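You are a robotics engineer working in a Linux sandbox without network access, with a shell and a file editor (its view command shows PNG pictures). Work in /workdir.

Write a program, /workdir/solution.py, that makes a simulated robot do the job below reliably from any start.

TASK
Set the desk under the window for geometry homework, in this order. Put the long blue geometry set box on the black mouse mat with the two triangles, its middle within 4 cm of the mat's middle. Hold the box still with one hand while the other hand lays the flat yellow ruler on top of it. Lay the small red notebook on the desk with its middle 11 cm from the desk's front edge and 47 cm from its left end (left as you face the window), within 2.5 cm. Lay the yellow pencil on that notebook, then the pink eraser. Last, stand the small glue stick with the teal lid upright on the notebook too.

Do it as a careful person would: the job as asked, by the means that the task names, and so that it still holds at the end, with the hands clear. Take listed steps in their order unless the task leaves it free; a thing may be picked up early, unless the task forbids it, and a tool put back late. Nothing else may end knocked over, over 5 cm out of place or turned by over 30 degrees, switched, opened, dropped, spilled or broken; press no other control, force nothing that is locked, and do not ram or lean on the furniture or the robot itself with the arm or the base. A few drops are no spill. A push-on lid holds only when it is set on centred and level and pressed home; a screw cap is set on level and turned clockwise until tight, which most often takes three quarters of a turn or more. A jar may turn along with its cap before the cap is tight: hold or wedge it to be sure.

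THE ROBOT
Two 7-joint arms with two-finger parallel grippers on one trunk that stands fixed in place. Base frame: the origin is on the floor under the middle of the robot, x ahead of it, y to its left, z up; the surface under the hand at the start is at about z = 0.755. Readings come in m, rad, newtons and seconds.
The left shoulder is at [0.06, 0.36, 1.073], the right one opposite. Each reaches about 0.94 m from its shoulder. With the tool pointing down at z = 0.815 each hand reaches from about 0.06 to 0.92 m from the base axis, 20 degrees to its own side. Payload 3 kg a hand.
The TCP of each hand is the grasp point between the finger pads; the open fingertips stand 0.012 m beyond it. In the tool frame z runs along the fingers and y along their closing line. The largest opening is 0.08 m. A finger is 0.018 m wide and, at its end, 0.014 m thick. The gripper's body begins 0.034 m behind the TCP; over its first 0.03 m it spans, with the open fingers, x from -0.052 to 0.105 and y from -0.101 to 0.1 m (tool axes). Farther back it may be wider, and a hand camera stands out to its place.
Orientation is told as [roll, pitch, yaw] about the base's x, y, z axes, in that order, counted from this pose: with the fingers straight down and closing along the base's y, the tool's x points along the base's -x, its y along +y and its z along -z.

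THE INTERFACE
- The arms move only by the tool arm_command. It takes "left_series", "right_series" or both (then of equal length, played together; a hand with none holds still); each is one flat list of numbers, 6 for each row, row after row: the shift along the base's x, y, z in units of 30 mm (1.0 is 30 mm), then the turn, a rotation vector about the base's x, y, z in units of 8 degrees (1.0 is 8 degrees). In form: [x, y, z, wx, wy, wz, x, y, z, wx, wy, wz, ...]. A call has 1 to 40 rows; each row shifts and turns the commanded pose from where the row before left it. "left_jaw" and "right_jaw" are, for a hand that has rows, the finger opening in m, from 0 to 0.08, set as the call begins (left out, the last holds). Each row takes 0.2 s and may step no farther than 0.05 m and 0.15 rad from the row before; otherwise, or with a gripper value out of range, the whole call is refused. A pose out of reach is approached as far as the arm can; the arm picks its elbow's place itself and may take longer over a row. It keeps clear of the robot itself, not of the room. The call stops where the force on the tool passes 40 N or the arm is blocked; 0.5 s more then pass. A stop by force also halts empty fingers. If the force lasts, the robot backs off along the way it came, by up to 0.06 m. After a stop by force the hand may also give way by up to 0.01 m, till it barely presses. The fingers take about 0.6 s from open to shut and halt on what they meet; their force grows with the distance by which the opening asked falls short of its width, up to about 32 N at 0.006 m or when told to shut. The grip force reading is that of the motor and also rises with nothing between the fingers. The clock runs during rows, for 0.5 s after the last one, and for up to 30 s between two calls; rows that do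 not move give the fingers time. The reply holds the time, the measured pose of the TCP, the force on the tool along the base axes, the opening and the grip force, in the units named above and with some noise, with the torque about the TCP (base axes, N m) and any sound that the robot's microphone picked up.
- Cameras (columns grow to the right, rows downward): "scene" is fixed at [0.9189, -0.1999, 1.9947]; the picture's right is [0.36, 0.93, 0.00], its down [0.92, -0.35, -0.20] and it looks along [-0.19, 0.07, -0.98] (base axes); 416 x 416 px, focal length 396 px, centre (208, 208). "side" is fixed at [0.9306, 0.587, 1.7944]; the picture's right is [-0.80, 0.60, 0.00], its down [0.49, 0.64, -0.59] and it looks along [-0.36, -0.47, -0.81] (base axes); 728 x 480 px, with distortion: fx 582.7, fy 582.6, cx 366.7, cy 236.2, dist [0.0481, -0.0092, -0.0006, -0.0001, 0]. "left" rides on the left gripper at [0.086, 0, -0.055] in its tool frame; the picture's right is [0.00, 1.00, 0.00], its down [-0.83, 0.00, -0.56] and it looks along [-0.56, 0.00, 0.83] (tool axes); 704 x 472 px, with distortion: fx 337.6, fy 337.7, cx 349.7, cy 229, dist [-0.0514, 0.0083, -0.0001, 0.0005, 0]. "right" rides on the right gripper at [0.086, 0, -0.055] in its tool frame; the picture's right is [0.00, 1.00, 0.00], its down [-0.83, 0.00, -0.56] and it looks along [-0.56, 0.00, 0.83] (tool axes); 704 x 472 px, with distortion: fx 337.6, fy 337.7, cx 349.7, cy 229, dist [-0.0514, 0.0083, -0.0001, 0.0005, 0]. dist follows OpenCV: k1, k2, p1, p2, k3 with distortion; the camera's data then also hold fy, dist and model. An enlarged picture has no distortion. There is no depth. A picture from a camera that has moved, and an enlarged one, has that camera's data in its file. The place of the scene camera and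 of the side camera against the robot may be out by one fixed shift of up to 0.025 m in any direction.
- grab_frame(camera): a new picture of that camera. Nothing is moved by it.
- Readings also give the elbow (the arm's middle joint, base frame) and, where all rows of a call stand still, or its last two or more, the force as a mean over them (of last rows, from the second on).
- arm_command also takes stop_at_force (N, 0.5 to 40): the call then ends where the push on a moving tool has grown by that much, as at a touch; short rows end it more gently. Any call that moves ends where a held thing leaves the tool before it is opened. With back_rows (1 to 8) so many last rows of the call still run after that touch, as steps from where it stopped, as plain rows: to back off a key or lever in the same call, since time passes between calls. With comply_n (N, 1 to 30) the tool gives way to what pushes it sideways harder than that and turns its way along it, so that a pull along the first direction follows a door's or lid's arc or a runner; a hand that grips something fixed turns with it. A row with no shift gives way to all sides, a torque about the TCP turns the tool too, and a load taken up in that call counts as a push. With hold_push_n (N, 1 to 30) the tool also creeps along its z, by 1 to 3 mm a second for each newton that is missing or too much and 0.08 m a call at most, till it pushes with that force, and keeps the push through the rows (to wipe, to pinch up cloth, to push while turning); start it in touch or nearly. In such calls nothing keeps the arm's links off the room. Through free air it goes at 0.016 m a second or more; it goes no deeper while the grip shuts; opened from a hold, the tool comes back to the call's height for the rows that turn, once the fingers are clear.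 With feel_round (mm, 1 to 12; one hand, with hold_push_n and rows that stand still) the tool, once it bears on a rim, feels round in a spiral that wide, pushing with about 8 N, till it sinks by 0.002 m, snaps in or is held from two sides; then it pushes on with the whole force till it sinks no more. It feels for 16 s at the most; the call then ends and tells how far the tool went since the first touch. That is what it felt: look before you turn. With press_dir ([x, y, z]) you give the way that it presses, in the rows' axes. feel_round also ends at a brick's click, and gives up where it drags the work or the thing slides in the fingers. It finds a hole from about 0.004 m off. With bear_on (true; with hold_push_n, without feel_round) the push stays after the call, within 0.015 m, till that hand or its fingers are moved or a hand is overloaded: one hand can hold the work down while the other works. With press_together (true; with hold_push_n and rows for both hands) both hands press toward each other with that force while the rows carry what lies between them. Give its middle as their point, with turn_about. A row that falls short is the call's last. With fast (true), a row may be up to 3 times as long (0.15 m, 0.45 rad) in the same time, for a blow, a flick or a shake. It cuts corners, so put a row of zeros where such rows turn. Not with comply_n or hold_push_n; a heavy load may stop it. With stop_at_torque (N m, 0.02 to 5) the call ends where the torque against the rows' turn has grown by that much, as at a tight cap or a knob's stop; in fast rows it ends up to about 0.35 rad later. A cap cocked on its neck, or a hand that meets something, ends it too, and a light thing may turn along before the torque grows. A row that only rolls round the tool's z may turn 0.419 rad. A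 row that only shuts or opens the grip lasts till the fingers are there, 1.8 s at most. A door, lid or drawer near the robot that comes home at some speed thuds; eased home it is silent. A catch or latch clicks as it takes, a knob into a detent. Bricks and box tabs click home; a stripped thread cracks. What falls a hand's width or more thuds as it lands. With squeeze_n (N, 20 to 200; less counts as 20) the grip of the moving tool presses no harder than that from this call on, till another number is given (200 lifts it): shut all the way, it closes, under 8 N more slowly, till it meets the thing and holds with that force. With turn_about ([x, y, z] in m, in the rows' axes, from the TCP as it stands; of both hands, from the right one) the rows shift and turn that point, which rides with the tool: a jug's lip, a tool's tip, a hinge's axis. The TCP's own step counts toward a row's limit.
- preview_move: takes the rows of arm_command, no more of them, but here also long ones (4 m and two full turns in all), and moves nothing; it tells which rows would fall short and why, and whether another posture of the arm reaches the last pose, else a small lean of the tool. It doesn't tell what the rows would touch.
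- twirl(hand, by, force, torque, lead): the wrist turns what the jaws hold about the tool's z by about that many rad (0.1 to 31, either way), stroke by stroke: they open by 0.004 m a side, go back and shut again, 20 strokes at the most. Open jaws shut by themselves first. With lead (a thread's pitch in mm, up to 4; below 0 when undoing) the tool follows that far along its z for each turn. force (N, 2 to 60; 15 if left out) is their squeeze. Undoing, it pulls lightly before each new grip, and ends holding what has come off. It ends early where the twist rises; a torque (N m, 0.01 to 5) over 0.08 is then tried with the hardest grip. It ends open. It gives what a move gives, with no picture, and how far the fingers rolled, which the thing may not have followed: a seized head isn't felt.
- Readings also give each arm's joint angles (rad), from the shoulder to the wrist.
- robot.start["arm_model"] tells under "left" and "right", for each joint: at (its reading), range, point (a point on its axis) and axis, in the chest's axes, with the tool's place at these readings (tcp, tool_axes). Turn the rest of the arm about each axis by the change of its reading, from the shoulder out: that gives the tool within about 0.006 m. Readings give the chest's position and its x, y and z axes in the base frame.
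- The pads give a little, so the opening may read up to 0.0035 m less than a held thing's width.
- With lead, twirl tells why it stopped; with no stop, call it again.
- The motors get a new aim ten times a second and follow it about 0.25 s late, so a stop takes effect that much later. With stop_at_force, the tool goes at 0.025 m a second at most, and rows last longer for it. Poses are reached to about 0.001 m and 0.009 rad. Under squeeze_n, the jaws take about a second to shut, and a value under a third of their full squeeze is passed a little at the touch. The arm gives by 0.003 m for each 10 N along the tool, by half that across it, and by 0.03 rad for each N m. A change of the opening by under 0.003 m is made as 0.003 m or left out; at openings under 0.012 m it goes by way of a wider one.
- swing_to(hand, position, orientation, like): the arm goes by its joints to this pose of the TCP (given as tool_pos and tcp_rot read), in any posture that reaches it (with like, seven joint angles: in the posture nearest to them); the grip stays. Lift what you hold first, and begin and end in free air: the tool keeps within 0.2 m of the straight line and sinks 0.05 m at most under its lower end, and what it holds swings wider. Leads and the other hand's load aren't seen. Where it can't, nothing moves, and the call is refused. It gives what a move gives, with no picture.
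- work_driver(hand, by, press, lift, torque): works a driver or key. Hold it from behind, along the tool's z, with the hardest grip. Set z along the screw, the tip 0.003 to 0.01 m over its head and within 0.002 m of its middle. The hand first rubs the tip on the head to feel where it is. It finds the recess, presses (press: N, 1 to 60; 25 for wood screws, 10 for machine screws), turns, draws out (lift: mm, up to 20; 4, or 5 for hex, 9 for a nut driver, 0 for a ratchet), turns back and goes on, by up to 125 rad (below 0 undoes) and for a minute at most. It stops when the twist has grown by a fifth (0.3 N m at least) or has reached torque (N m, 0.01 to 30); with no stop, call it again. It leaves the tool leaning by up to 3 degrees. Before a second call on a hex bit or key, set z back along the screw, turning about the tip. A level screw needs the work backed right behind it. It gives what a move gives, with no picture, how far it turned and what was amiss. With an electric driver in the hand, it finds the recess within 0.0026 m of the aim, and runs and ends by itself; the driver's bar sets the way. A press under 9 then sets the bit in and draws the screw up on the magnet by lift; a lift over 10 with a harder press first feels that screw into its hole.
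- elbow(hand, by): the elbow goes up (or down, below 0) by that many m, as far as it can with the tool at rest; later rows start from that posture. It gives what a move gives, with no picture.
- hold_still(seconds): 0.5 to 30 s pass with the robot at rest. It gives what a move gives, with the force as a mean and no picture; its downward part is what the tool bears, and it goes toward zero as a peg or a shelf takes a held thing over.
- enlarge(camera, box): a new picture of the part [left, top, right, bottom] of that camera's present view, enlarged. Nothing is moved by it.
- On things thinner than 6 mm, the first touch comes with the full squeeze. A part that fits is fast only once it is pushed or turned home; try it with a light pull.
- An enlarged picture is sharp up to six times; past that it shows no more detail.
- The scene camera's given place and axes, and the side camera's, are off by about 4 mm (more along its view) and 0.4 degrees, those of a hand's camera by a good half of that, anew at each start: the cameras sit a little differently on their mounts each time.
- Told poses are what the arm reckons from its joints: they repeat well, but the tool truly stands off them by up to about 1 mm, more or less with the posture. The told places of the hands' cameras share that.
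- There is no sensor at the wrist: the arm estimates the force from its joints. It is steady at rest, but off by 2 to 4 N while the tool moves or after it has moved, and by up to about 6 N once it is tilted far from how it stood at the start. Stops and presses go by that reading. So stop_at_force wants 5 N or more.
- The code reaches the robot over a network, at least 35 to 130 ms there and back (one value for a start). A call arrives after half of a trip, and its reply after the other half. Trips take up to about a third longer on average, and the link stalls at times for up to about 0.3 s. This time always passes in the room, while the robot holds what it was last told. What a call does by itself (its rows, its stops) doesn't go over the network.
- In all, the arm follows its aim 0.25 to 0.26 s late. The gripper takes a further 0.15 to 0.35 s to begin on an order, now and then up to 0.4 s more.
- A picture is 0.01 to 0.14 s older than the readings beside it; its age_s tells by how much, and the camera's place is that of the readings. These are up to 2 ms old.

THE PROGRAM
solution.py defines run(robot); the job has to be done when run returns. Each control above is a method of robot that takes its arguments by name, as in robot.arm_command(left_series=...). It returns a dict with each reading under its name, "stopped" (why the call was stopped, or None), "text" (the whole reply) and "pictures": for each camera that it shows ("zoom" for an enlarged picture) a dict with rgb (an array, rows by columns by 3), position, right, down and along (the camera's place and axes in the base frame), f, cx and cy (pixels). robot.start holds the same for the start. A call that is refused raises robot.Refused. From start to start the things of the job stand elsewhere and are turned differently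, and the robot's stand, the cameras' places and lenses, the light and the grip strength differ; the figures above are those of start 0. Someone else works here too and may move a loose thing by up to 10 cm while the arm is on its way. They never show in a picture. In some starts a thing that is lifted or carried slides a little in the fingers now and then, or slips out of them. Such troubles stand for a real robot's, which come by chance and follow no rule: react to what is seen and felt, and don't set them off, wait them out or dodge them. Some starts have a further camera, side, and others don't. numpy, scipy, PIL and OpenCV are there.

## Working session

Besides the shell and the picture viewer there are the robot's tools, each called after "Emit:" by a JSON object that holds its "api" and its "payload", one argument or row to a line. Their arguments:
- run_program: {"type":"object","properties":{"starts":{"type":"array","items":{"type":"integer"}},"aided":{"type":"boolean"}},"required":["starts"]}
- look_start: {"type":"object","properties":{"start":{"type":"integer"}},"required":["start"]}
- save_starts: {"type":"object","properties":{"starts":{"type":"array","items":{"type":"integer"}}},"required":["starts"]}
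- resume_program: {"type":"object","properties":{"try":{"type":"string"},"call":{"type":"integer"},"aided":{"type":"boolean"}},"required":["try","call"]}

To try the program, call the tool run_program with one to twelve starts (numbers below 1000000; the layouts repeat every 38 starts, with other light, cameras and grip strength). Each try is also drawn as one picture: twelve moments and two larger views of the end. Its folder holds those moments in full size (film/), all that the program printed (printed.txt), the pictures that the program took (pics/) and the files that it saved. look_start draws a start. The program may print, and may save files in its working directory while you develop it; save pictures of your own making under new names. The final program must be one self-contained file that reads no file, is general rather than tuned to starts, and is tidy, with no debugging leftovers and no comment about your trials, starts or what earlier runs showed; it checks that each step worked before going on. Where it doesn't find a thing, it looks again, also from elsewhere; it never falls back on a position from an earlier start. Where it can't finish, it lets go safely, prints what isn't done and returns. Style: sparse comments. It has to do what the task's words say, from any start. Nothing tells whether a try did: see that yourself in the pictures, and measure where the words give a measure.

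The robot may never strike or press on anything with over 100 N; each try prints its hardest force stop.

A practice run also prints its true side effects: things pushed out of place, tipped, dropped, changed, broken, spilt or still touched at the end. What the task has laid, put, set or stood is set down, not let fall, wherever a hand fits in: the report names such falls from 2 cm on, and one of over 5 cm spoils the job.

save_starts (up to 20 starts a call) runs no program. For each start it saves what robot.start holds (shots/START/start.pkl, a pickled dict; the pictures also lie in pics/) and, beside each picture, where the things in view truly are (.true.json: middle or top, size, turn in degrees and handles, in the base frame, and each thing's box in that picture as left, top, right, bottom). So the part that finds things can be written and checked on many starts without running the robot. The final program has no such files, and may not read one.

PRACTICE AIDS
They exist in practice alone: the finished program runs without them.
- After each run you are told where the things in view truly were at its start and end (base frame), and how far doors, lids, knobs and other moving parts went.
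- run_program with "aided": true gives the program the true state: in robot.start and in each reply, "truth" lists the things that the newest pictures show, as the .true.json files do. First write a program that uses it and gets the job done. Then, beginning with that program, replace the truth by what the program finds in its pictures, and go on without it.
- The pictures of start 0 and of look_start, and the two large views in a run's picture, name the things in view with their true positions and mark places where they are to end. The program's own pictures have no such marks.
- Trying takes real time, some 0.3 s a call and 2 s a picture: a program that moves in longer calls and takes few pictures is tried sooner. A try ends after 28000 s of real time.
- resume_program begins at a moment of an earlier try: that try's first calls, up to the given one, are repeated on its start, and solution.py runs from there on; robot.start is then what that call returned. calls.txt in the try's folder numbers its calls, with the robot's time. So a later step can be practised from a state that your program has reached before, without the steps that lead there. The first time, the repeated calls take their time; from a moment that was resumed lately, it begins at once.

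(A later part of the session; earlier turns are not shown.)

Emit:
{"api": "run_program", "payload": {
  "starts": [2002,2003,2010,2014,2018,2025,2027,2028,2032,2033,2034,2039]
}}

```text
start 2002: the program ran to its end; ended at 337 s after 136 calls; force stops 0; side effects: none; picture: runs/035_start2002/film.png
truly, at the start (base frame, m): geometry set box middle [0.629, -0.321, 0.797], turned -84.0 degrees; mouse mat middle [0.77, -0.02, 0.756], turned -90.0 degrees; ruler middle [0.535, 0.075, 0.756], turned 114.0 degrees; notebook middle [0.61, 0.418, 0.81], turned 1.0 degrees; window desk top [0.79, 0.0, 0.755], turned -90.0 degrees; pencil middle [0.509, -0.269, 0.758], turned 97.0 degrees; big pink eraser middle [0.743, -0.519, 0.764], turned -103.0 degrees; glue stick middle [0.71, 0.18, 0.78], turned -90.0 degrees; glue stick lid middle [0.71, 0.18, 0.812], turned -90.0 degrees; workbook middle [0.649, 0.413, 0.798], turned -83.0 degrees; workbook middle [0.647, 0.417, 0.789], turned -84.0 degrees; workbook middle [0.652, 0.412, 0.781], turned -90.0 degrees; earphone case middle [0.72, 0.415, 0.828], turned -85.0 degrees; workbook middle [0.65, 0.416, 0.774], turned -86.0 degrees; pen middle [0.55, -0.46, 0.759], turned -90.0 degrees; workbook middle [0.653, 0.415, 0.767], turned -86.0 degrees
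truly, at the end (base frame, m): geometry set box middle [0.774, -0.02, 0.8], turned -90.0 degrees; mouse mat middle [0.77, -0.02, 0.756], turned -90.0 degrees; ruler middle [0.776, -0.045, 0.844], turned 90.0 degrees; notebook middle [0.595, 0.114, 0.762], turned -1.0 degrees; window desk top [0.79, 0.0, 0.755], turned -90.0 degrees; pencil middle [0.563, 0.121, 0.772], turned 90.0 degrees; big pink eraser middle [0.615, 0.087, 0.777], turned -90.0 degrees; glue stick middle [0.605, 0.148, 0.794], turned -101.0 degrees; pen middle [0.55, -0.46, 0.759], turned -90.0 degrees; workbook middle [0.649, 0.412, 0.798], turned -83.0 degrees; workbook middle [0.647, 0.417, 0.789], turned -84.0 degrees; workbook middle [0.652, 0.412, 0.781], turned -90.0 degrees; workbook middle [0.65, 0.416, 0.774], turned -86.0 degrees; workbook middle [0.653, 0.415, 0.767], turned -86.0 degrees; workbook middle [0.652, 0.413, 0.759], turned -83.0 degrees; earphone case middle [0.72, 0.415, 0.828], turned -85.0 degrees
truly, parts that move: desk lamp head turns from 0 (shut) to 50 (open) degrees: 0.1 at the start, 0.1 to 0.1 on the way, 0.1 at the end; monitor power key slides from 0 (shut) to 2 (open) mm: -0 at the start, -0 to -0 on the way, -0 at the end; grey laptop lid turns from 0 (shut) to 110 (open) degrees: -0 at the start, -0 to -0 on the way, -0 at the end; desk lamp key slides from 0 (shut) to 2 (open) mm: -0 at the start, -0 to -0 on the way, -0 at the end; hand fan rotor turns from 0 (shut) to 360 (open) degrees: -0 at the start, -0 to -0 on the way, -0 at the end
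The desk is set.

start 2003: the program ran to its end; ended at 338 s after 137 calls; force stops 0; side effects: none; picture: runs/035_start2003/film.png
truly, at the start (base frame, m): geometry set box middle [0.634, -0.355, 0.797], turned -71.0 degrees; mouse mat middle [0.72, -0.07, 0.756], turned -90.0 degrees; ruler middle [0.519, -0.277, 0.756], turned -102.0 degrees; notebook middle [0.56, 0.368, 0.81], turned 1.0 degrees; window desk top [0.74, -0.05, 0.755], turned -90.0 degrees; pencil middle [0.57, -0.12, 0.758], turned -90.0 degrees; big pink eraser middle [0.744, -0.466, 0.764], turned 99.0 degrees; glue stick middle [0.66, 0.13, 0.78], turned -90.0 degrees; earphone case middle [0.67, 0.365, 0.828], turned -85.0 degrees; workbook middle [0.599, 0.363, 0.798], turned -83.0 degrees; workbook middle [0.597, 0.367, 0.789], turned -84.0 degrees; workbook middle [0.602, 0.362, 0.781], turned -90.0 degrees; glue stick lid middle [0.66, 0.13, 0.812], turned -90.0 degrees; workbook middle [0.6, 0.366, 0.774], turned -86.0 degrees; workbook middle [0.603, 0.365, 0.767], turned -86.0 degrees; workbook middle [0.602, 0.363, 0.759], turned -83.0 degrees
truly, at the end (base frame, m): geometry set box middle [0.723, -0.065, 0.8], turned -90.0 degrees; mouse mat middle [0.72, -0.07, 0.756], turned -90.0 degrees; ruler middle [0.723, -0.094, 0.844], turned -91.0 degrees; notebook middle [0.545, 0.071, 0.762], turned 1.0 degrees; window desk top [0.74, -0.05, 0.755], turned -90.0 degrees; pencil middle [0.514, 0.066, 0.772], turned -89.0 degrees; big pink eraser middle [0.564, 0.045, 0.777], turned 91.0 degrees; glue stick middle [0.556, 0.105, 0.794], turned -95.0 degrees; pen middle [0.5, -0.51, 0.759], turned -90.0 degrees; workbook middle [0.599, 0.362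, 0.798], turned -83.0 degrees; workbook middle [0.597, 0.367, 0.789], turned -84.0 degrees; workbook middle [0.602, 0.362, 0.781], turned -90.0 degrees; workbook middle [0.6, 0.366, 0.774], turned -86.0 degrees; workbook middle [0.603, 0.365, 0.767], turned -86.0 degrees; workbook middle [0.602, 0.363, 0.759], turned -83.0 degrees; earphone case middle [0.67, 0.365, 0.828], turned -85.0 degrees
truly, parts that move: desk lamp head turns from 0 (shut) to 50 (open) degrees: 0.1 at the start, 0.1 to 0.1 on the way, 0.1 at the end; monitor power key slides from 0 (shut) to 2 (open) mm: -0 at the start, -0 to -0 on the way, -0 at the end; grey laptop lid turns from 0 (shut) to 110 (open) degrees: -0 at the start, -0 to -0 on the way, -0 at the end; desk lamp key slides from 0 (shut) to 2 (open) mm: -0 at the start, -0 to -0 on the way, -0 at the end; hand fan rotor turns from 0 (shut) to 360 (open) degrees: -0 at the start, -0 to -0 on the way, -0 at the end
Trying again: the box may have moved.
The desk is set.

start 2010: the program ran to its end; ended at 317 s after 130 calls; force stops 0; side effects: none; picture: runs/035_start2010/film.png
truly, at the start (base frame, m): geometry set box middle [0.688, -0.269, 0.797], turned 1.0 degrees; mouse mat middle [0.77, -0.07, 0.756], turned -90.0 degrees; ruler middle [0.509, -0.175, 0.756], turned 80.0 degrees; notebook middle [0.61, 0.368, 0.81], turned 1.0 degrees; window desk top [0.79, -0.05, 0.755], turned -90.0 degrees; pencil middle [0.608, -0.112, 0.758], turned -83.0 degrees; big pink eraser middle [0.724, -0.374, 0.764], turned -131.0 degrees; glue stick middle [0.71, 0.13, 0.78], turned -90.0 degrees; glue stick lid middle [0.71, 0.13, 0.812], turned -90.0 degrees; workbook middle [0.649, 0.363, 0.798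], turned -83.0 degrees; workbook middle [0.647, 0.367, 0.789], turned -84.0 degrees; workbook middle [0.652, 0.363, 0.781], turned -90.0 degrees; earphone case middle [0.72, 0.365, 0.828], turned -85.0 degrees; workbook middle [0.65, 0.367, 0.774], turned -86.0 degrees; monitor power key middle [0.977, -0.32, 0.889], slid to -0.0 (shut 0.0, open 0.002); workbook middle [0.653, 0.365, 0.767], turned -86.0 degrees
truly, at the end (base frame, m): geometry set box middle [0.769, -0.069, 0.8], turned 90.0 degrees; mouse mat middle [0.77, -0.07, 0.756], turned -90.0 degrees; ruler middle [0.77, -0.093, 0.844], turned 89.0 degrees; notebook middle [0.597, 0.068, 0.762], turned 0.0 degrees; window desk top [0.79, -0.05, 0.755], turned -90.0 degrees; pencil middle [0.566, 0.06, 0.772], turned -90.0 degrees; big pink eraser middle [0.621, 0.04, 0.777], turned -90.0 degrees; glue stick middle [0.607, 0.103, 0.794], turned -102.0 degrees; pen middle [0.55, -0.51, 0.759], turned -90.0 degrees; workbook middle [0.649, 0.362, 0.798], turned -83.0 degrees; workbook middle [0.647, 0.367, 0.789], turned -84.0 degrees; workbook middle [0.652, 0.362, 0.781], turned -90.0 degrees; workbook middle [0.65, 0.366, 0.774], turned -86.0 degrees; workbook middle [0.653, 0.365, 0.767], turned -86.0 degrees; workbook middle [0.652, 0.364, 0.759], turned -83.0 degrees; earphone case middle [0.72, 0.365, 0.828], turned -85.0 degrees
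truly, parts that move: monitor power key slides from 0 (shut) to 2 (open) mm: -0 at the start, -0 to -0 on the way, -0 at the end; desk lamp head turns from 0 (shut) to 50 (open) degrees: 0.1 at the start, 0.1 to 0.1 on the way, 0.1 at the end; grey laptop lid turns from 0 (shut) to 110 (open) degrees: -0 at the start, -0 to -0 on the way, -0 at the end; desk lamp key slides from 0 (shut) to 2 (open) mm: -0 at the start, -0 to -0 on the way, -0 at the end; hand fan rotor turns from 0 (shut) to 360 (open) degrees: -0 at the start, -0 to -0 on the way, -0 at the end
The desk is set.

start 2014: the program ran to its end; ended at 334 s after 134 calls; force stops 0; side effects: none; picture: runs/035_start2014/film.png
truly, at the start (base frame, m): geometry set box middle [0.634, -0.325, 0.797], turned -100.0 degrees; mouse mat middle [0.72, -0.07, 0.756], turned -90.0 degrees; ruler middle [0.482, -0.201, 0.756], turned 54.0 degrees; notebook middle [0.56, 0.368, 0.81], turned 1.0 degrees; window desk top [0.74, -0.05, 0.755], turned -90.0 degrees; pencil middle [0.57, -0.12, 0.758], turned -90.0 degrees; big pink eraser middle [0.755, -0.415, 0.764], turned 81.0 degrees; glue stick middle [0.66, 0.13, 0.78], turned -90.0 degrees; workbook middle [0.599, 0.363, 0.798], turned -83.0 degrees; earphone case middle [0.67, 0.365, 0.828], turned -85.0 degrees; workbook middle [0.597, 0.367, 0.789], turned -84.0 degrees; workbook middle [0.602, 0.362, 0.781], turned -90.0 degrees; glue stick lid middle [0.66, 0.13, 0.812], turned -90.0 degrees; workbook middle [0.6, 0.366, 0.774], turned -86.0 degrees; workbook middle [0.603, 0.365, 0.767], turned -86.0 degrees; workbook middle [0.602, 0.363, 0.759], turned -83.0 degrees
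truly, at the end (base frame, m): geometry set box middle [0.725, -0.068, 0.8], turned -90.0 degrees; mouse mat middle [0.72, -0.07, 0.756], turned -90.0 degrees; ruler middle [0.725, -0.094, 0.844], turned 89.0 degrees; notebook middle [0.545, 0.064, 0.762], turned -1.0 degrees; window desk top [0.74, -0.05, 0.755], turned -90.0 degrees; pencil middle [0.517, 0.059, 0.772], turned -90.0 degrees; big pink eraser middle [0.568, 0.039, 0.777], turned 91.0 degrees; glue stick middle [0.559, 0.102, 0.794], turned -104.0 degrees; pen middle [0.5, -0.51, 0.759], turned -90.0 degrees; workbook middle [0.599, 0.362, 0.798], turned -83.0 degrees; workbook middle [0.597, 0.367, 0.789], turned -84.0 degrees; workbook middle [0.602, 0.362, 0.781], turned -90.0 degrees; workbook middle [0.6, 0.366, 0.774], turned -86.0 degrees; workbook middle [0.603, 0.365, 0.767], turned -86.0 degrees; workbook middle [0.602, 0.363, 0.759], turned -83.0 degrees; earphone case middle [0.67, 0.365, 0.828], turned -85.0 degrees
truly, parts that move: desk lamp head turns from 0 (shut) to 50 (open) degrees: 0.1 at the start, 0.1 to 0.1 on the way, 0.1 at the end; monitor power key slides from 0 (shut) to 2 (open) mm: -0 at the start, -0 to -0 on the way, -0 at the end; grey laptop lid turns from 0 (shut) to 110 (open) degrees: -0 at the start, -0 to -0 on the way, -0 at the end; desk lamp key slides from 0 (shut) to 2 (open) mm: -0 at the start, -0 to -0 on the way, -0 at the end; hand fan rotor turns from 0 (shut) to 360 (open) degrees: -0 at the start, -0 to -0 on the way, -0 at the end
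Trying again: the notebook slipped out.
The desk is set.

start 2018: the program ran to its end; ended at 331 s after 130 calls; force stops 0; side effects: none; picture: runs/035_start2018/film.png
truly, at the start (base frame, m): geometry set box middle [0.74, -0.32, 0.797], turned 76.0 degrees; mouse mat middle [0.77, -0.07, 0.756], turned -90.0 degrees; ruler middle [0.579, -0.093, 0.756], turned 95.0 degrees; notebook middle [0.61, 0.368, 0.81], turned 1.0 degrees; window desk top [0.79, -0.05, 0.755], turned -90.0 degrees; pencil middle [0.524, -0.119, 0.758], turned -87.0 degrees; big pink eraser middle [0.615, -0.323, 0.764], turned -66.0 degrees; glue stick middle [0.71, 0.13, 0.78], turned -90.0 degrees; earphone case middle [0.72, 0.365, 0.828], turned -85.0 degrees; workbook middle [0.649, 0.363, 0.798], turned -83.0 degrees; workbook middle [0.647, 0.367, 0.789], turned -84.0 degrees; workbook middle [0.652, 0.363, 0.781], turned -90.0 degrees; workbook middle [0.65, 0.367, 0.774], turned -86.0 degrees; glue stick lid middle [0.71, 0.13, 0.812], turned -90.0 degrees; workbook middle [0.653, 0.365, 0.767], turned -86.0 degrees; workbook middle [0.652, 0.364, 0.759], turned -83.0 degrees
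truly, at the end (base frame, m): geometry set box middle [0.772, -0.069, 0.8], turned 90.0 degrees; mouse mat middle [0.77, -0.07, 0.756], turned -90.0 degrees; ruler middle [0.773, -0.095, 0.844], turned 89.0 degrees; notebook middle [0.594, 0.071, 0.762], turned 0.0 degrees; window desk top [0.79, -0.05, 0.755], turned -90.0 degrees; pencil middle [0.565, 0.064, 0.772], turned -90.0 degrees; big pink eraser middle [0.62, 0.04, 0.777], turned -90.0 degrees; glue stick middle [0.607, 0.108, 0.794], turned -94.0 degrees; pen middle [0.55, -0.51, 0.759], turned -90.0 degrees; workbook middle [0.649, 0.362, 0.798], turned -83.0 degrees; workbook middle [0.647, 0.367, 0.789], turned -84.0 degrees; workbook middle [0.652, 0.362, 0.781], turned -90.0 degrees; workbook middle [0.65, 0.366, 0.774], turned -86.0 degrees; workbook middle [0.653, 0.365, 0.767], turned -86.0 degrees; workbook middle [0.652, 0.364, 0.759], turned -83.0 degrees; earphone case middle [0.72, 0.365, 0.828], turned -85.0 degrees
truly, parts that move: desk lamp head turns from 0 (shut) to 50 (open) degrees: 0.1 at the start, 0.1 to 0.1 on the way, 0.1 at the end; monitor power key slides from 0 (shut) to 2 (open) mm: -0 at the start, -0 to -0 on the way, -0 at the end; grey laptop lid turns from 0 (shut) to 110 (open) degrees: -0 at the start, -0 to -0 on the way, -0 at the end; desk lamp key slides from 0 (shut) to 2 (open) mm: -0 at the start, -0 to -0 on the way, -0 at the end; hand fan rotor turns from 0 (shut) to 360 (open) degrees: -0 at the start, -0 to -0 on the way, -0 at the end
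The desk is set.

start 2025: the program ran to its end; ended at 366 s after 144 calls; force stops 0; side effects: book was dropped, not set down; picture: runs/035_start2025/film.png
truly, at the start (base frame, m): geometry set box middle [0.6, -0.31, 0.797], turned -90.0 degrees; mouse mat middle [0.72, -0.07, 0.756], turned -90.0 degrees; ruler middle [0.57, -0.078, 0.756], turned 113.0 degrees; notebook middle [0.56, 0.368, 0.81], turned 1.0 degrees; window desk top [0.74, -0.05, 0.755], turned -90.0 degrees; pencil middle [0.519, -0.317, 0.758], turned -98.0 degrees; big pink eraser middle [0.573, -0.53, 0.764], turned 62.0 degrees; glue stick middle [0.66, 0.13, 0.78], turned -90.0 degrees; glue stick lid middle [0.66, 0.13, 0.812], turned -90.0 degrees; workbook middle [0.599, 0.363, 0.798], turned -83.0 degrees; earphone case middle [0.67, 0.365, 0.828], turned -85.0 degrees; workbook middle [0.597, 0.367, 0.789], turned -84.0 degrees; workbook middle [0.602, 0.362, 0.781], turned -90.0 degrees; workbook middle [0.6, 0.366, 0.774], turned -86.0 degrees; workbook middle [0.603, 0.365, 0.767], turned -86.0 degrees; workbook middle [0.602, 0.363, 0.759], turned -83.0 degrees
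truly, at the end (base frame, m): geometry set box middle [0.718, -0.069, 0.8], turned -90.0 degrees; mouse mat middle [0.72, -0.07, 0.756], turned -90.0 degrees; ruler middle [0.717, -0.106, 0.844], turned 90.0 degrees; notebook middle [0.545, 0.064, 0.762], turned 0.0 degrees; window desk top [0.74, -0.05, 0.755], turned -90.0 degrees; pencil middle [0.517, 0.059, 0.772], turned -89.0 degrees; big pink eraser middle [0.565, 0.039, 0.777], turned 90.0 degrees; glue stick middle [0.557, 0.098, 0.794], turned -101.0 degrees; pen middle [0.5, -0.51, 0.759], turned -90.0 degrees; workbook middle [0.599, 0.363, 0.798], turned -83.0 degrees; workbook middle [0.597, 0.367, 0.789], turned -84.0 degrees; workbook middle [0.602, 0.362, 0.781], turned -90.0 degrees; workbook middle [0.6, 0.366, 0.774], turned -86.0 degrees; workbook middle [0.603, 0.365, 0.767], turned -86.0 degrees; workbook middle [0.602, 0.363, 0.759], turned -83.0 degrees; earphone case middle [0.67, 0.365, 0.828], turned -85.0 degrees
truly, parts that move: desk lamp head turns from 0 (shut) to 50 (open) degrees: 0.1 at the start, 0.1 to 0.1 on the way, 0.1 at the end; monitor power key slides from 0 (shut) to 2 (open) mm: -0 at the start, -0 to -0 on the way, -0 at the end; grey laptop lid turns from 0 (shut) to 110 (open) degrees: -0 at the start, -0 to -0 on the way, -0 at the end; desk lamp key slides from 0 (shut) to 2 (open) mm: -0 at the start, -0 to -0 on the way, -0 at the end; hand fan rotor turns from 0 (shut) to 360 (open) degrees: -0 at the start, -0 to -0 on the way, -0 at the end
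Trying again: the notebook slipped out.
The desk is set.

start 2027: the program ran to its end; ended at 318 s after 131 calls; force stops 0; side effects: none; picture: runs/035_start2027/film.png
truly, at the start (base frame, m): geometry set box middle [0.741, -0.391, 0.797], turned -151.0 degrees; mouse mat middle [0.77, -0.12, 0.756], turned -90.0 degrees; ruler middle [0.536, -0.059, 0.756], turned -105.0 degrees; notebook middle [0.61, 0.318, 0.81], turned 1.0 degrees; window desk top [0.79, -0.1, 0.755], turned -90.0 degrees; pencil middle [0.551, -0.216, 0.758], turned -5.0 degrees; big pink eraser middle [0.521, -0.285, 0.764], turned -1.0 degrees; glue stick middle [0.71, 0.08, 0.78], turned -90.0 degrees; workbook middle [0.649, 0.313, 0.798], turned -83.0 degrees; workbook middle [0.647, 0.317, 0.789], turned -84.0 degrees; earphone case middle [0.72, 0.315, 0.828], turned -85.0 degrees; workbook middle [0.652, 0.312, 0.781], turned -90.0 degrees; workbook middle [0.65, 0.316, 0.774], turned -86.0 degrees; workbook middle [0.653, 0.315, 0.767], turned -86.0 degrees; workbook middle [0.652, 0.313, 0.759], turned -83.0 degrees; glue stick lid middle [0.71, 0.08, 0.812], turned -90.0 degrees
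truly, at the end (base frame, m): geometry set box middle [0.768, -0.117, 0.8], turned -90.0 degrees; mouse mat middle [0.77, -0.12, 0.756], turned -90.0 degrees; ruler middle [0.766, -0.142, 0.844], turned -91.0 degrees; notebook middle [0.593, 0.017, 0.762], turned 0.0 degrees; window desk top [0.79, -0.1, 0.755], turned -90.0 degrees; pencil middle [0.562, 0.032, 0.772], turned 90.0 degrees; big pink eraser middle [0.612, -0.004, 0.777], turned 90.0 degrees; glue stick middle [0.605, 0.052, 0.794], turned -103.0 degrees; pen middle [0.55, -0.56, 0.759], turned -90.0 degrees; workbook middle [0.649, 0.312, 0.798], turned -83.0 degrees; workbook middle [0.647, 0.317, 0.789], turned -84.0 degrees; workbook middle [0.652, 0.312, 0.781], turned -90.0 degrees; workbook middle [0.65, 0.316, 0.774], turned -86.0 degrees; workbook middle [0.653, 0.315, 0.767], turned -86.0 degrees; workbook middle [0.652, 0.313, 0.759], turned -83.0 degrees
truly, parts that move: desk lamp head turns from 0 (shut) to 50 (open) degrees: 0.1 at the start, 0.1 to 0.1 on the way, 0.1 at the end; monitor power key slides from 0 (shut) to 2 (open) mm: -0 at the start, -0 to -0 on the way, -0 at the end; grey laptop lid turns from 0 (shut) to 110 (open) degrees: -0 at the start, -0 to -0 on the way, -0 at the end; desk lamp key slides from 0 (shut) to 2 (open) mm: -0 at the start, -0 to -0 on the way, -0 at the end; hand fan rotor turns from 0 (shut) to 360 (open) degrees: -0 at the start, -0 to -0 on the way, -0 at the end
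The desk is set.

start 2028: the program ran to its end; ended at 321 s after 130 calls; force stops 0; side effects: none; picture: runs/035_start2028/film.png
truly, at the start (base frame, m): geometry set box middle [0.758, -0.32, 0.797], turned -125.0 degrees; mouse mat middle [0.77, -0.02, 0.756], turned -90.0 degrees; ruler middle [0.521, 0.045, 0.756], turned -87.0 degrees; notebook middle [0.61, 0.418, 0.81], turned 1.0 degrees; window desk top [0.79, 0.0, 0.755], turned -90.0 degrees; pencil middle [0.569, -0.079, 0.758], turned -4.0 degrees; big pink eraser middle [0.532, -0.294, 0.764], turned 122.0 degrees; glue stick middle [0.71, 0.18, 0.78], turned -90.0 degrees; glue stick lid middle [0.71, 0.18, 0.812], turned -90.0 degrees; workbook middle [0.649, 0.413, 0.798], turned -83.0 degrees; workbook middle [0.647, 0.417, 0.789], turned -84.0 degrees; workbook middle [0.652, 0.412, 0.781], turned -90.0 degrees; workbook middle [0.65, 0.416, 0.774], turned -86.0 degrees; workbook middle [0.653, 0.415, 0.767], turned -86.0 degrees; workbook middle [0.652, 0.413, 0.759], turned -83.0 degrees; earphone case middle [0.72, 0.415, 0.828], turned -85.0 degrees
truly, at the end (base frame, m): geometry set box middle [0.774, -0.015, 0.8], turned -90.0 degrees; mouse mat middle [0.77, -0.02, 0.756], turned -90.0 degrees; ruler middle [0.772, -0.041, 0.844], turned -90.0 degrees; notebook middle [0.596, 0.122, 0.762], turned 0.0 degrees; window desk top [0.79, 0.0, 0.755], turned -90.0 degrees; pencil middle [0.57, 0.135, 0.772], turned 91.0 degrees; big pink eraser middle [0.621, 0.099, 0.777], turned 91.0 degrees; glue stick middle [0.611, 0.164, 0.794], turned -95.0 degrees; pen middle [0.55, -0.46, 0.759], turned -90.0 degrees; workbook middle [0.649, 0.412, 0.798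], turned -83.0 degrees; workbook middle [0.647, 0.417, 0.789], turned -84.0 degrees; workbook middle [0.652, 0.412, 0.781], turned -90.0 degrees; workbook middle [0.653, 0.415, 0.767], turned -86.0 degrees; workbook middle [0.652, 0.413, 0.759], turned -83.0 degrees; earphone case middle [0.72, 0.415, 0.828], turned -85.0 degrees
truly, parts that move: monitor power key slides from 0 (shut) to 2 (open) mm: -0 at the start, -0 to -0 on the way, -0 at the end; grey laptop lid turns from 0 (shut) to 110 (open) degrees: -0 at the start, -0 to -0 on the way, -0 at the end; desk lamp key slides from 0 (shut) to 2 (open) mm: -0 at the start, -0 to -0 on the way, -0 at the end; hand fan rotor turns from 0 (shut) to 360 (open) degrees: -0 at the start, -0 to -0 on the way, -0 at the end
The desk is set.

start 2032: the program ran to its end; ended at 328 s after 130 calls; force stops 0; side effects: none; picture: runs/035_start2032/film.png
truly, at the start (base frame, m): geometry set box middle [0.517, -0.35, 0.797], turned 16.0 degrees; mouse mat middle [0.72, -0.12, 0.756], turned -90.0 degrees; ruler middle [0.511, -0.126, 0.756], turned 100.0 degrees; notebook middle [0.56, 0.318, 0.81], turned 1.0 degrees; window desk top [0.74, -0.1, 0.755], turned -90.0 degrees; pencil middle [0.721, -0.348, 0.758], turned 147.0 degrees; big pink eraser middle [0.613, -0.594, 0.764], turned -119.0 degrees; glue stick middle [0.66, 0.08, 0.78], turned -90.0 degrees; glue stick lid middle [0.66, 0.08, 0.812], turned -90.0 degrees; earphone case middle [0.67, 0.315, 0.828], turned -85.0 degrees; workbook middle [0.599, 0.313, 0.798], turned -83.0 degrees; workbook middle [0.597, 0.317, 0.789], turned -84.0 degrees; workbook middle [0.602, 0.312, 0.781], turned -90.0 degrees; workbook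 middle [0.6, 0.316, 0.774], turned -86.0 degrees; workbook middle [0.603, 0.315, 0.767], turned -86.0 degrees; workbook middle [0.602, 0.313, 0.759], turned -83.0 degrees
truly, at the end (base frame, m): geometry set box middle [0.719, -0.124, 0.8], turned 90.0 degrees; mouse mat middle [0.72, -0.12, 0.756], turned -90.0 degrees; ruler middle [0.717, -0.151, 0.844], turned 89.0 degrees; notebook middle [0.548, 0.016, 0.762], turned 0.0 degrees; window desk top [0.74, -0.1, 0.755], turned -90.0 degrees; pencil middle [0.521, 0.021, 0.772], turned 91.0 degrees; big pink eraser middle [0.572, -0.008, 0.777], turned -89.0 degrees; glue stick middle [0.563, 0.055, 0.794], turned -93.0 degrees; pen middle [0.5, -0.56, 0.759], turned -90.0 degrees; workbook middle [0.599, 0.312, 0.798], turned -83.0 degrees; workbook middle [0.597, 0.317, 0.789], turned -84.0 degrees; workbook middle [0.602, 0.312, 0.781], turned -90.0 degrees; workbook middle [0.6, 0.316, 0.774], turned -86.0 degrees; workbook middle [0.603, 0.315, 0.767], turned -86.0 degrees; workbook middle [0.602, 0.313, 0.759], turned -83.0 degrees; earphone case middle [0.67, 0.314, 0.828], turned -85.0 degrees
truly, parts that move: desk lamp head turns from 0 (shut) to 50 (open) degrees: 0.1 at the start, 0.1 to 0.1 on the way, 0.1 at the end; monitor power key slides from 0 (shut) to 2 (open) mm: -0 at the start, -0 to -0 on the way, -0 at the end; grey laptop lid turns from 0 (shut) to 110 (open) degrees: -0 at the start, -0 to -0 on the way, -0 at the end; desk lamp key slides from 0 (shut) to 2 (open) mm: -0 at the start, -0 to -0 on the way, -0 at the end; hand fan rotor turns from 0 (shut) to 360 (open) degrees: -0 at the start, -0 to -0 on the way, -0 at the end
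The desk is set.

start 2033: the program ran to its end; ended at 327 s after 133 calls; force stops 0; side effects: none; picture: runs/035_start2033/film.png
truly, at the start (base frame, m): geometry set box middle [0.592, -0.291, 0.797], turned 90.0 degrees; mouse mat middle [0.77, -0.07, 0.756], turned -90.0 degrees; ruler middle [0.527, 0.07, 0.756], turned 71.0 degrees; notebook middle [0.61, 0.368, 0.81], turned 1.0 degrees; window desk top [0.79, -0.05, 0.755], turned -90.0 degrees; pencil middle [0.724, -0.313, 0.758], turned 84.0 degrees; big pink eraser middle [0.821, -0.324, 0.764], turned -177.0 degrees; glue stick middle [0.71, 0.13, 0.78], turned -90.0 degrees; earphone case middle [0.72, 0.365, 0.828], turned -85.0 degrees; workbook middle [0.649, 0.363, 0.798], turned -83.0 degrees; workbook middle [0.647, 0.367, 0.789], turned -84.0 degrees; workbook middle [0.652, 0.362, 0.781], turned -90.0 degrees; workbook middle [0.65, 0.366, 0.774], turned -86.0 degrees; workbook middle [0.653, 0.365, 0.767], turned -86.0 degrees; workbook middle [0.652, 0.363, 0.759], turned -83.0 degrees; glue stick lid middle [0.71, 0.13, 0.812], turned -90.0 degrees
truly, at the end (base frame, m): geometry set box middle [0.77, -0.059, 0.8], turned 90.0 degrees; mouse mat middle [0.77, -0.07, 0.756], turned -90.0 degrees; ruler middle [0.769, -0.085, 0.844], turned 90.0 degrees; notebook middle [0.594, 0.068, 0.762], turned 0.0 degrees; window desk top [0.79, -0.05, 0.755], turned -90.0 degrees; pencil middle [0.564, 0.088, 0.772], turned 91.0 degrees; big pink eraser middle [0.614, 0.038, 0.777], turned -89.0 degrees; glue stick middle [0.606, 0.096, 0.794], turned -95.0 degrees; pen middle [0.55, -0.51, 0.759], turned -90.0 degrees; workbook middle [0.649, 0.362, 0.798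], turned -83.0 degrees; workbook middle [0.647, 0.367, 0.789], turned -84.0 degrees; workbook middle [0.652, 0.362, 0.781], turned -90.0 degrees; workbook middle [0.65, 0.366, 0.774], turned -86.0 degrees; workbook middle [0.653, 0.365, 0.767], turned -86.0 degrees; workbook middle [0.652, 0.363, 0.759], turned -83.0 degrees; earphone case middle [0.72, 0.365, 0.828], turned -85.0 degrees
truly, parts that move: desk lamp head turns from 0 (shut) to 50 (open) degrees: 0.1 at the start, 0.1 to 0.1 on the way, 0.1 at the end; monitor power key slides from 0 (shut) to 2 (open) mm: -0 at the start, -0 to -0 on the way, -0 at the end; grey laptop lid turns from 0 (shut) to 110 (open) degrees: -0 at the start, -0 to -0 on the way, -0 at the end; desk lamp key slides from 0 (shut) to 2 (open) mm: -0 at the start, -0 to -0 on the way, -0 at the end; hand fan rotor turns from 0 (shut) to 360 (open) degrees: -0 at the start, -0 to -0 on the way, -0 at the end
The desk is set.

start 2034: the program ran to its end; ended at 314 s after 130 calls; force stops 0; side effects: none; picture: runs/035_start2034/film.png
truly, at the start (base frame, m): geometry set box middle [0.503, -0.391, 0.797], turned 65.0 degrees; mouse mat middle [0.605, -0.08, 0.756], turned 96.0 degrees; ruler middle [0.403, 0.031, 0.756], turned 28.0 degrees; notebook middle [0.41, 0.368, 0.81], turned 1.0 degrees; window desk top [0.59, -0.05, 0.755], turned -90.0 degrees; pencil middle [0.327, -0.309, 0.758], turned -116.0 degrees; big pink eraser middle [0.619, -0.369, 0.764], turned 123.0 degrees; monitor power key middle [0.777, -0.32, 0.889], slid to -0.0 (shut 0.0, open 0.002); desk lamp middle [0.725, 0.347, 0.971], turned -90.0 degrees; usb hub middle [0.705, 0.205, 0.768], turned -90.0 degrees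; desk lamp key middle [0.685, 0.33, 0.776], slid to -0.0 (shut 0.0, open 0.002); earphone case middle [0.52, 0.365, 0.828], turned -85.0 degrees; desk lamp head middle [0.745, 0.112, 1.247], turned to 0.1 degrees (shut 0.0, open 50.0); usb hub cable middle [0.77, 0.122, 0.758]; monitor middle [0.805, -0.05, 0.997], turned -90.0 degrees; bear figurine middle [0.832, 0.295, 0.8], turned -90.0 degrees
truly, at the end (base frame, m): geometry set box middle [0.612, -0.081, 0.8], turned 90.0 degrees; mouse mat middle [0.605, -0.08, 0.756], turned 96.0 degrees; ruler middle [0.612, -0.11, 0.844], turned 90.0 degrees; notebook middle [0.39, 0.075, 0.762], turned 0.0 degrees; window desk top [0.59, -0.05, 0.755], turned -90.0 degrees; pencil middle [0.363, 0.065, 0.772], turned -89.0 degrees; big pink eraser middle [0.414, 0.045, 0.777], turned 91.0 degrees; glue stick middle [0.404, 0.112, 0.794], turned -101.0 degrees; workbook middle [0.449, 0.362, 0.798], turned -83.0 degrees; pen middle [0.35, -0.51, 0.759], turned -90.0 degrees; earphone case middle [0.52, 0.365, 0.828], turned -85.0 degrees; workbook middle [0.447, 0.367, 0.789], turned -84.0 degrees; workbook middle [0.452, 0.362, 0.781], turned -90.0 degrees; workbook middle [0.453, 0.365, 0.767], turned -86.0 degrees; workbook middle [0.452, 0.363, 0.759], turned -83.0 degrees; hand fan rotor middle [0.54, 0.61, 0.735], turned to -0.0 degrees (shut 0.0, open 360.0)
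truly, parts that move: monitor power key slides from 0 (shut) to 2 (open) mm: -0 at the start, -0 to -0 on the way, -0 at the end; desk lamp key slides from 0 (shut) to 2 (open) mm: -0 at the start, -0 to -0 on the way, -0 at the end; desk lamp head turns from 0 (shut) to 50 (open) degrees: 0.1 at the start, 0.1 to 0.1 on the way, 0.1 at the end; hand fan rotor turns from 0 (shut) to 360 (open) degrees: -0 at the start, -0 to -0 on the way, -0 at the end; grey laptop lid turns from 0 (shut) to 110 (open) degrees: -0 at the start, -0 to -0 on the way, -0 at the end
The desk is set.

start 2039: the program ran to its end; ended at 391 s after 154 calls; force stops 0; side effects: none; picture: runs/035_start2039/film.png
truly, at the start (base frame, m): geometry set box middle [0.644, -0.491, 0.797], turned 105.0 degrees; mouse mat middle [0.77, -0.07, 0.756], turned -90.0 degrees; ruler middle [0.539, 0.003, 0.756], turned 74.0 degrees; notebook middle [0.61, 0.368, 0.81], turned 1.0 degrees; window desk top [0.79, -0.05, 0.755], turned -90.0 degrees; pencil middle [0.62, -0.12, 0.758], turned -90.0 degrees; big pink eraser middle [0.756, -0.509, 0.764], turned -104.0 degrees; glue stick middle [0.71, 0.13, 0.78], turned -90.0 degrees; glue stick lid middle [0.71, 0.13, 0.812], turned -90.0 degrees; workbook middle [0.649, 0.363, 0.798], turned -83.0 degrees; earphone case middle [0.72, 0.365, 0.828], turned -85.0 degrees; workbook middle [0.647, 0.367, 0.789], turned -84.0 degrees; workbook middle [0.652, 0.363, 0.781], turned -90.0 degrees; workbook middle [0.65, 0.367, 0.774], turned -86.0 degrees; workbook middle [0.653, 0.365, 0.767], turned -86.0 degrees; workbook middle [0.652, 0.364, 0.759], turned -83.0 degrees
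truly, at the end (base frame, m): geometry set box middle [0.773, -0.073, 0.8], turned 90.0 degrees; mouse mat middle [0.77, -0.07, 0.756], turned -90.0 degrees; ruler middle [0.775, -0.1, 0.844], turned 90.0 degrees; notebook middle [0.595, 0.07, 0.762], turned 0.0 degrees; window desk top [0.79, -0.05, 0.755], turned -90.0 degrees; pencil middle [0.567, 0.063, 0.772], turned -89.0 degrees; big pink eraser middle [0.616, 0.041, 0.777], turned -90.0 degrees; glue stick middle [0.609, 0.105, 0.794], turned -95.0 degrees; pen middle [0.55, -0.51, 0.759], turned -90.0 degrees; workbook middle [0.649, 0.362, 0.798], turned -83.0 degrees; workbook middle [0.647, 0.367, 0.789], turned -84.0 degrees; workbook middle [0.652, 0.362, 0.781], turned -90.0 degrees; workbook middle [0.65, 0.366, 0.774], turned -86.0 degrees; workbook middle [0.653, 0.365, 0.767], turned -86.0 degrees; workbook middle [0.652, 0.364, 0.759], turned -83.0 degrees; earphone case middle [0.72, 0.365, 0.828], turned -85.0 degrees
truly, parts that move: desk lamp head turns from 0 (shut) to 50 (open) degrees: 0.1 at the start, 0.1 to 0.1 on the way, 0.1 at the end; monitor power key slides from 0 (shut) to 2 (open) mm: -0 at the start, -0 to -0 on the way, -0 at the end; grey laptop lid turns from 0 (shut) to 110 (open) degrees: -0 at the start, -0 to -0 on the way, -0 at the end; desk lamp key slides from 0 (shut) to 2 (open) mm: -0 at the start, -0 to -0 on the way, -0 at the end; hand fan rotor turns from 0 (shut) to 360 (open) degrees: -0 at the start, -0 to -0 on the way, -0 at the end
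Trying again: the ruler slipped out.
Trying again: the eraser slipped out.
The desk is set.
```

```bash
cd /workdir; cmp solution.py dev/final_v4.py && echo same; ls runs/035_start2025 | head -30; cat runs/035_start2025/printed.txt; cat runs/035_start2025/calls.txt | cut -c1-220
```

```text
same
calls.txt
film
film.png
pics
printed.txt
solution.py
Trying again: the notebook slipped out.
The desk is set.
1 2.6 s arm_command
2 4.2 s arm_command
3 4.3 s grab_frame
4 7.0 s arm_command
5 7.1 s grab_frame
6 8.6 s arm_command
7 8.7 s grab_frame
8 14.0 s arm_command
9 14.1 s grab_frame
10 20.7 s arm_command
11 23.4 s arm_command
12 23.5 s grab_frame
13 27.2 s arm_command
14 27.3 s grab_frame
15 31.5 s arm_command
16 31.6 s grab_frame
17 31.9 s grab_frame
18 37.6 s arm_command
19 41.0 s arm_command
20 43.9 s arm_command
21 48.2 s arm_command
22 50.6 s arm_command
23 51.8 s arm_command
24 55.9 s arm_command
25 56.0 s grab_frame
26 58.2 s arm_command
27 58.3 s grab_frame
28 64.7 s arm_command
29 64.8 s grab_frame
30 64.9 s grab_frame
31 69.5 s arm_command
32 72.5 s arm_command
33 74.6 s arm_command
34 78.8 s arm_command
35 82.8 s arm_command
36 87.2 s arm_command
37 90.1 s arm_command
38 96.0 s arm_command
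39 98.4 s arm_command
40 99.6 s arm_command
41 101.3 s arm_command
42 103.7 s arm_command
43 105.1 s arm_command
44 109.3 s arm_command
45 113.1 s arm_command
46 113.2 s grab_frame
47 117.1 s arm_command
48 119.8 s arm_command
49 119.9 s grab_frame
50 123.9 s arm_command
51 128.6 s arm_command
52 133.8 s arm_command
53 134.8 s arm_command
54 136.6 s arm_command
55 136.7 s grab_frame
56 140.0 s arm_command
57 146.8 s arm_command
58 149.0 s arm_command
59 152.8 s arm_command
60 155.6 s arm_command
61 157.6 s arm_command
62 160.5 s arm_command
63 162.5 s arm_command
64 163.9 s arm_command
65 168.1 s arm_command
66 171.5 s arm_command
67 171.6 s grab_frame
68 173.3 s arm_command
69 173.4 s grab_frame
70 178.4 s arm_command
71 187.0 s arm_command
72 189.2 s arm_command
73 194.8 s arm_command
74 195.9 s arm_command
75 197.7 s arm_command
76 197.8 s grab_frame
77 199.6 s arm_command
78 199.7 s grab_frame
79 204.3 s arm_command
80 209.3 s arm_command
81 212.3 s arm_command
82 213.4 s arm_command
83 215.2 s arm_command
84 215.3 s grab_frame
85 220.0 s arm_command
86 223.0 s arm_command
87 223.1 s grab_frame
88 229.8 s arm_command
89 229.9 s grab_frame
90 230.1 s grab_frame
91 234.6 s arm_command
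92 238.0 s arm_command
93 241.6 s arm_command
94 246.0 s arm_command
95 248.4 s arm_command
96 249.6 s arm_command
97 253.8 s arm_command
98 254.0 s grab_frame
99 258.6 s arm_command
100 258.7 s grab_frame
101 263.7 s arm_command
102 263.8 s grab_frame
103 263.9 s grab_frame
104 268.4 s arm_command
105 271.5 s arm_command
106 276.1 s arm_command
107 279.1 s arm_command
108 281.5 s arm_command
109 282.7 s arm_command
110 286.9 s arm_command
111 287.1 s grab_frame
112 291.4 s arm_command
113 295.6 s arm_command
114 295.7 s grab_frame
115 301.6 s arm_command
116 301.8 s grab_frame
117 301.9 s grab_frame
118 307.8 s arm_command
119 311.4 s arm_command
120 313.4 s arm_command
121 313.5 s grab_frame
122 315.2 s arm_command
123 318.5 s arm_command
124 320.9 s arm_command
125 322.1 s arm_command
126 326.1 s arm_command
127 326.2 s grab_frame
128 329.9 s arm_command
129 333.8 s arm_command
130 333.9 s grab_frame
131 336.2 s arm_command
132 336.4 s grab_frame
133 340.4 s arm_command
134 343.8 s arm_command
135 343.9 s grab_frame
136 348.6 s arm_command
137 352.8 s arm_command
138 352.9 s grab_frame
139 354.8 s arm_command
140 354.9 s grab_frame
141 359.2 s arm_command
142 362.6 s arm_command
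143 362.7 s grab_frame
144 366.3 s arm_command
```

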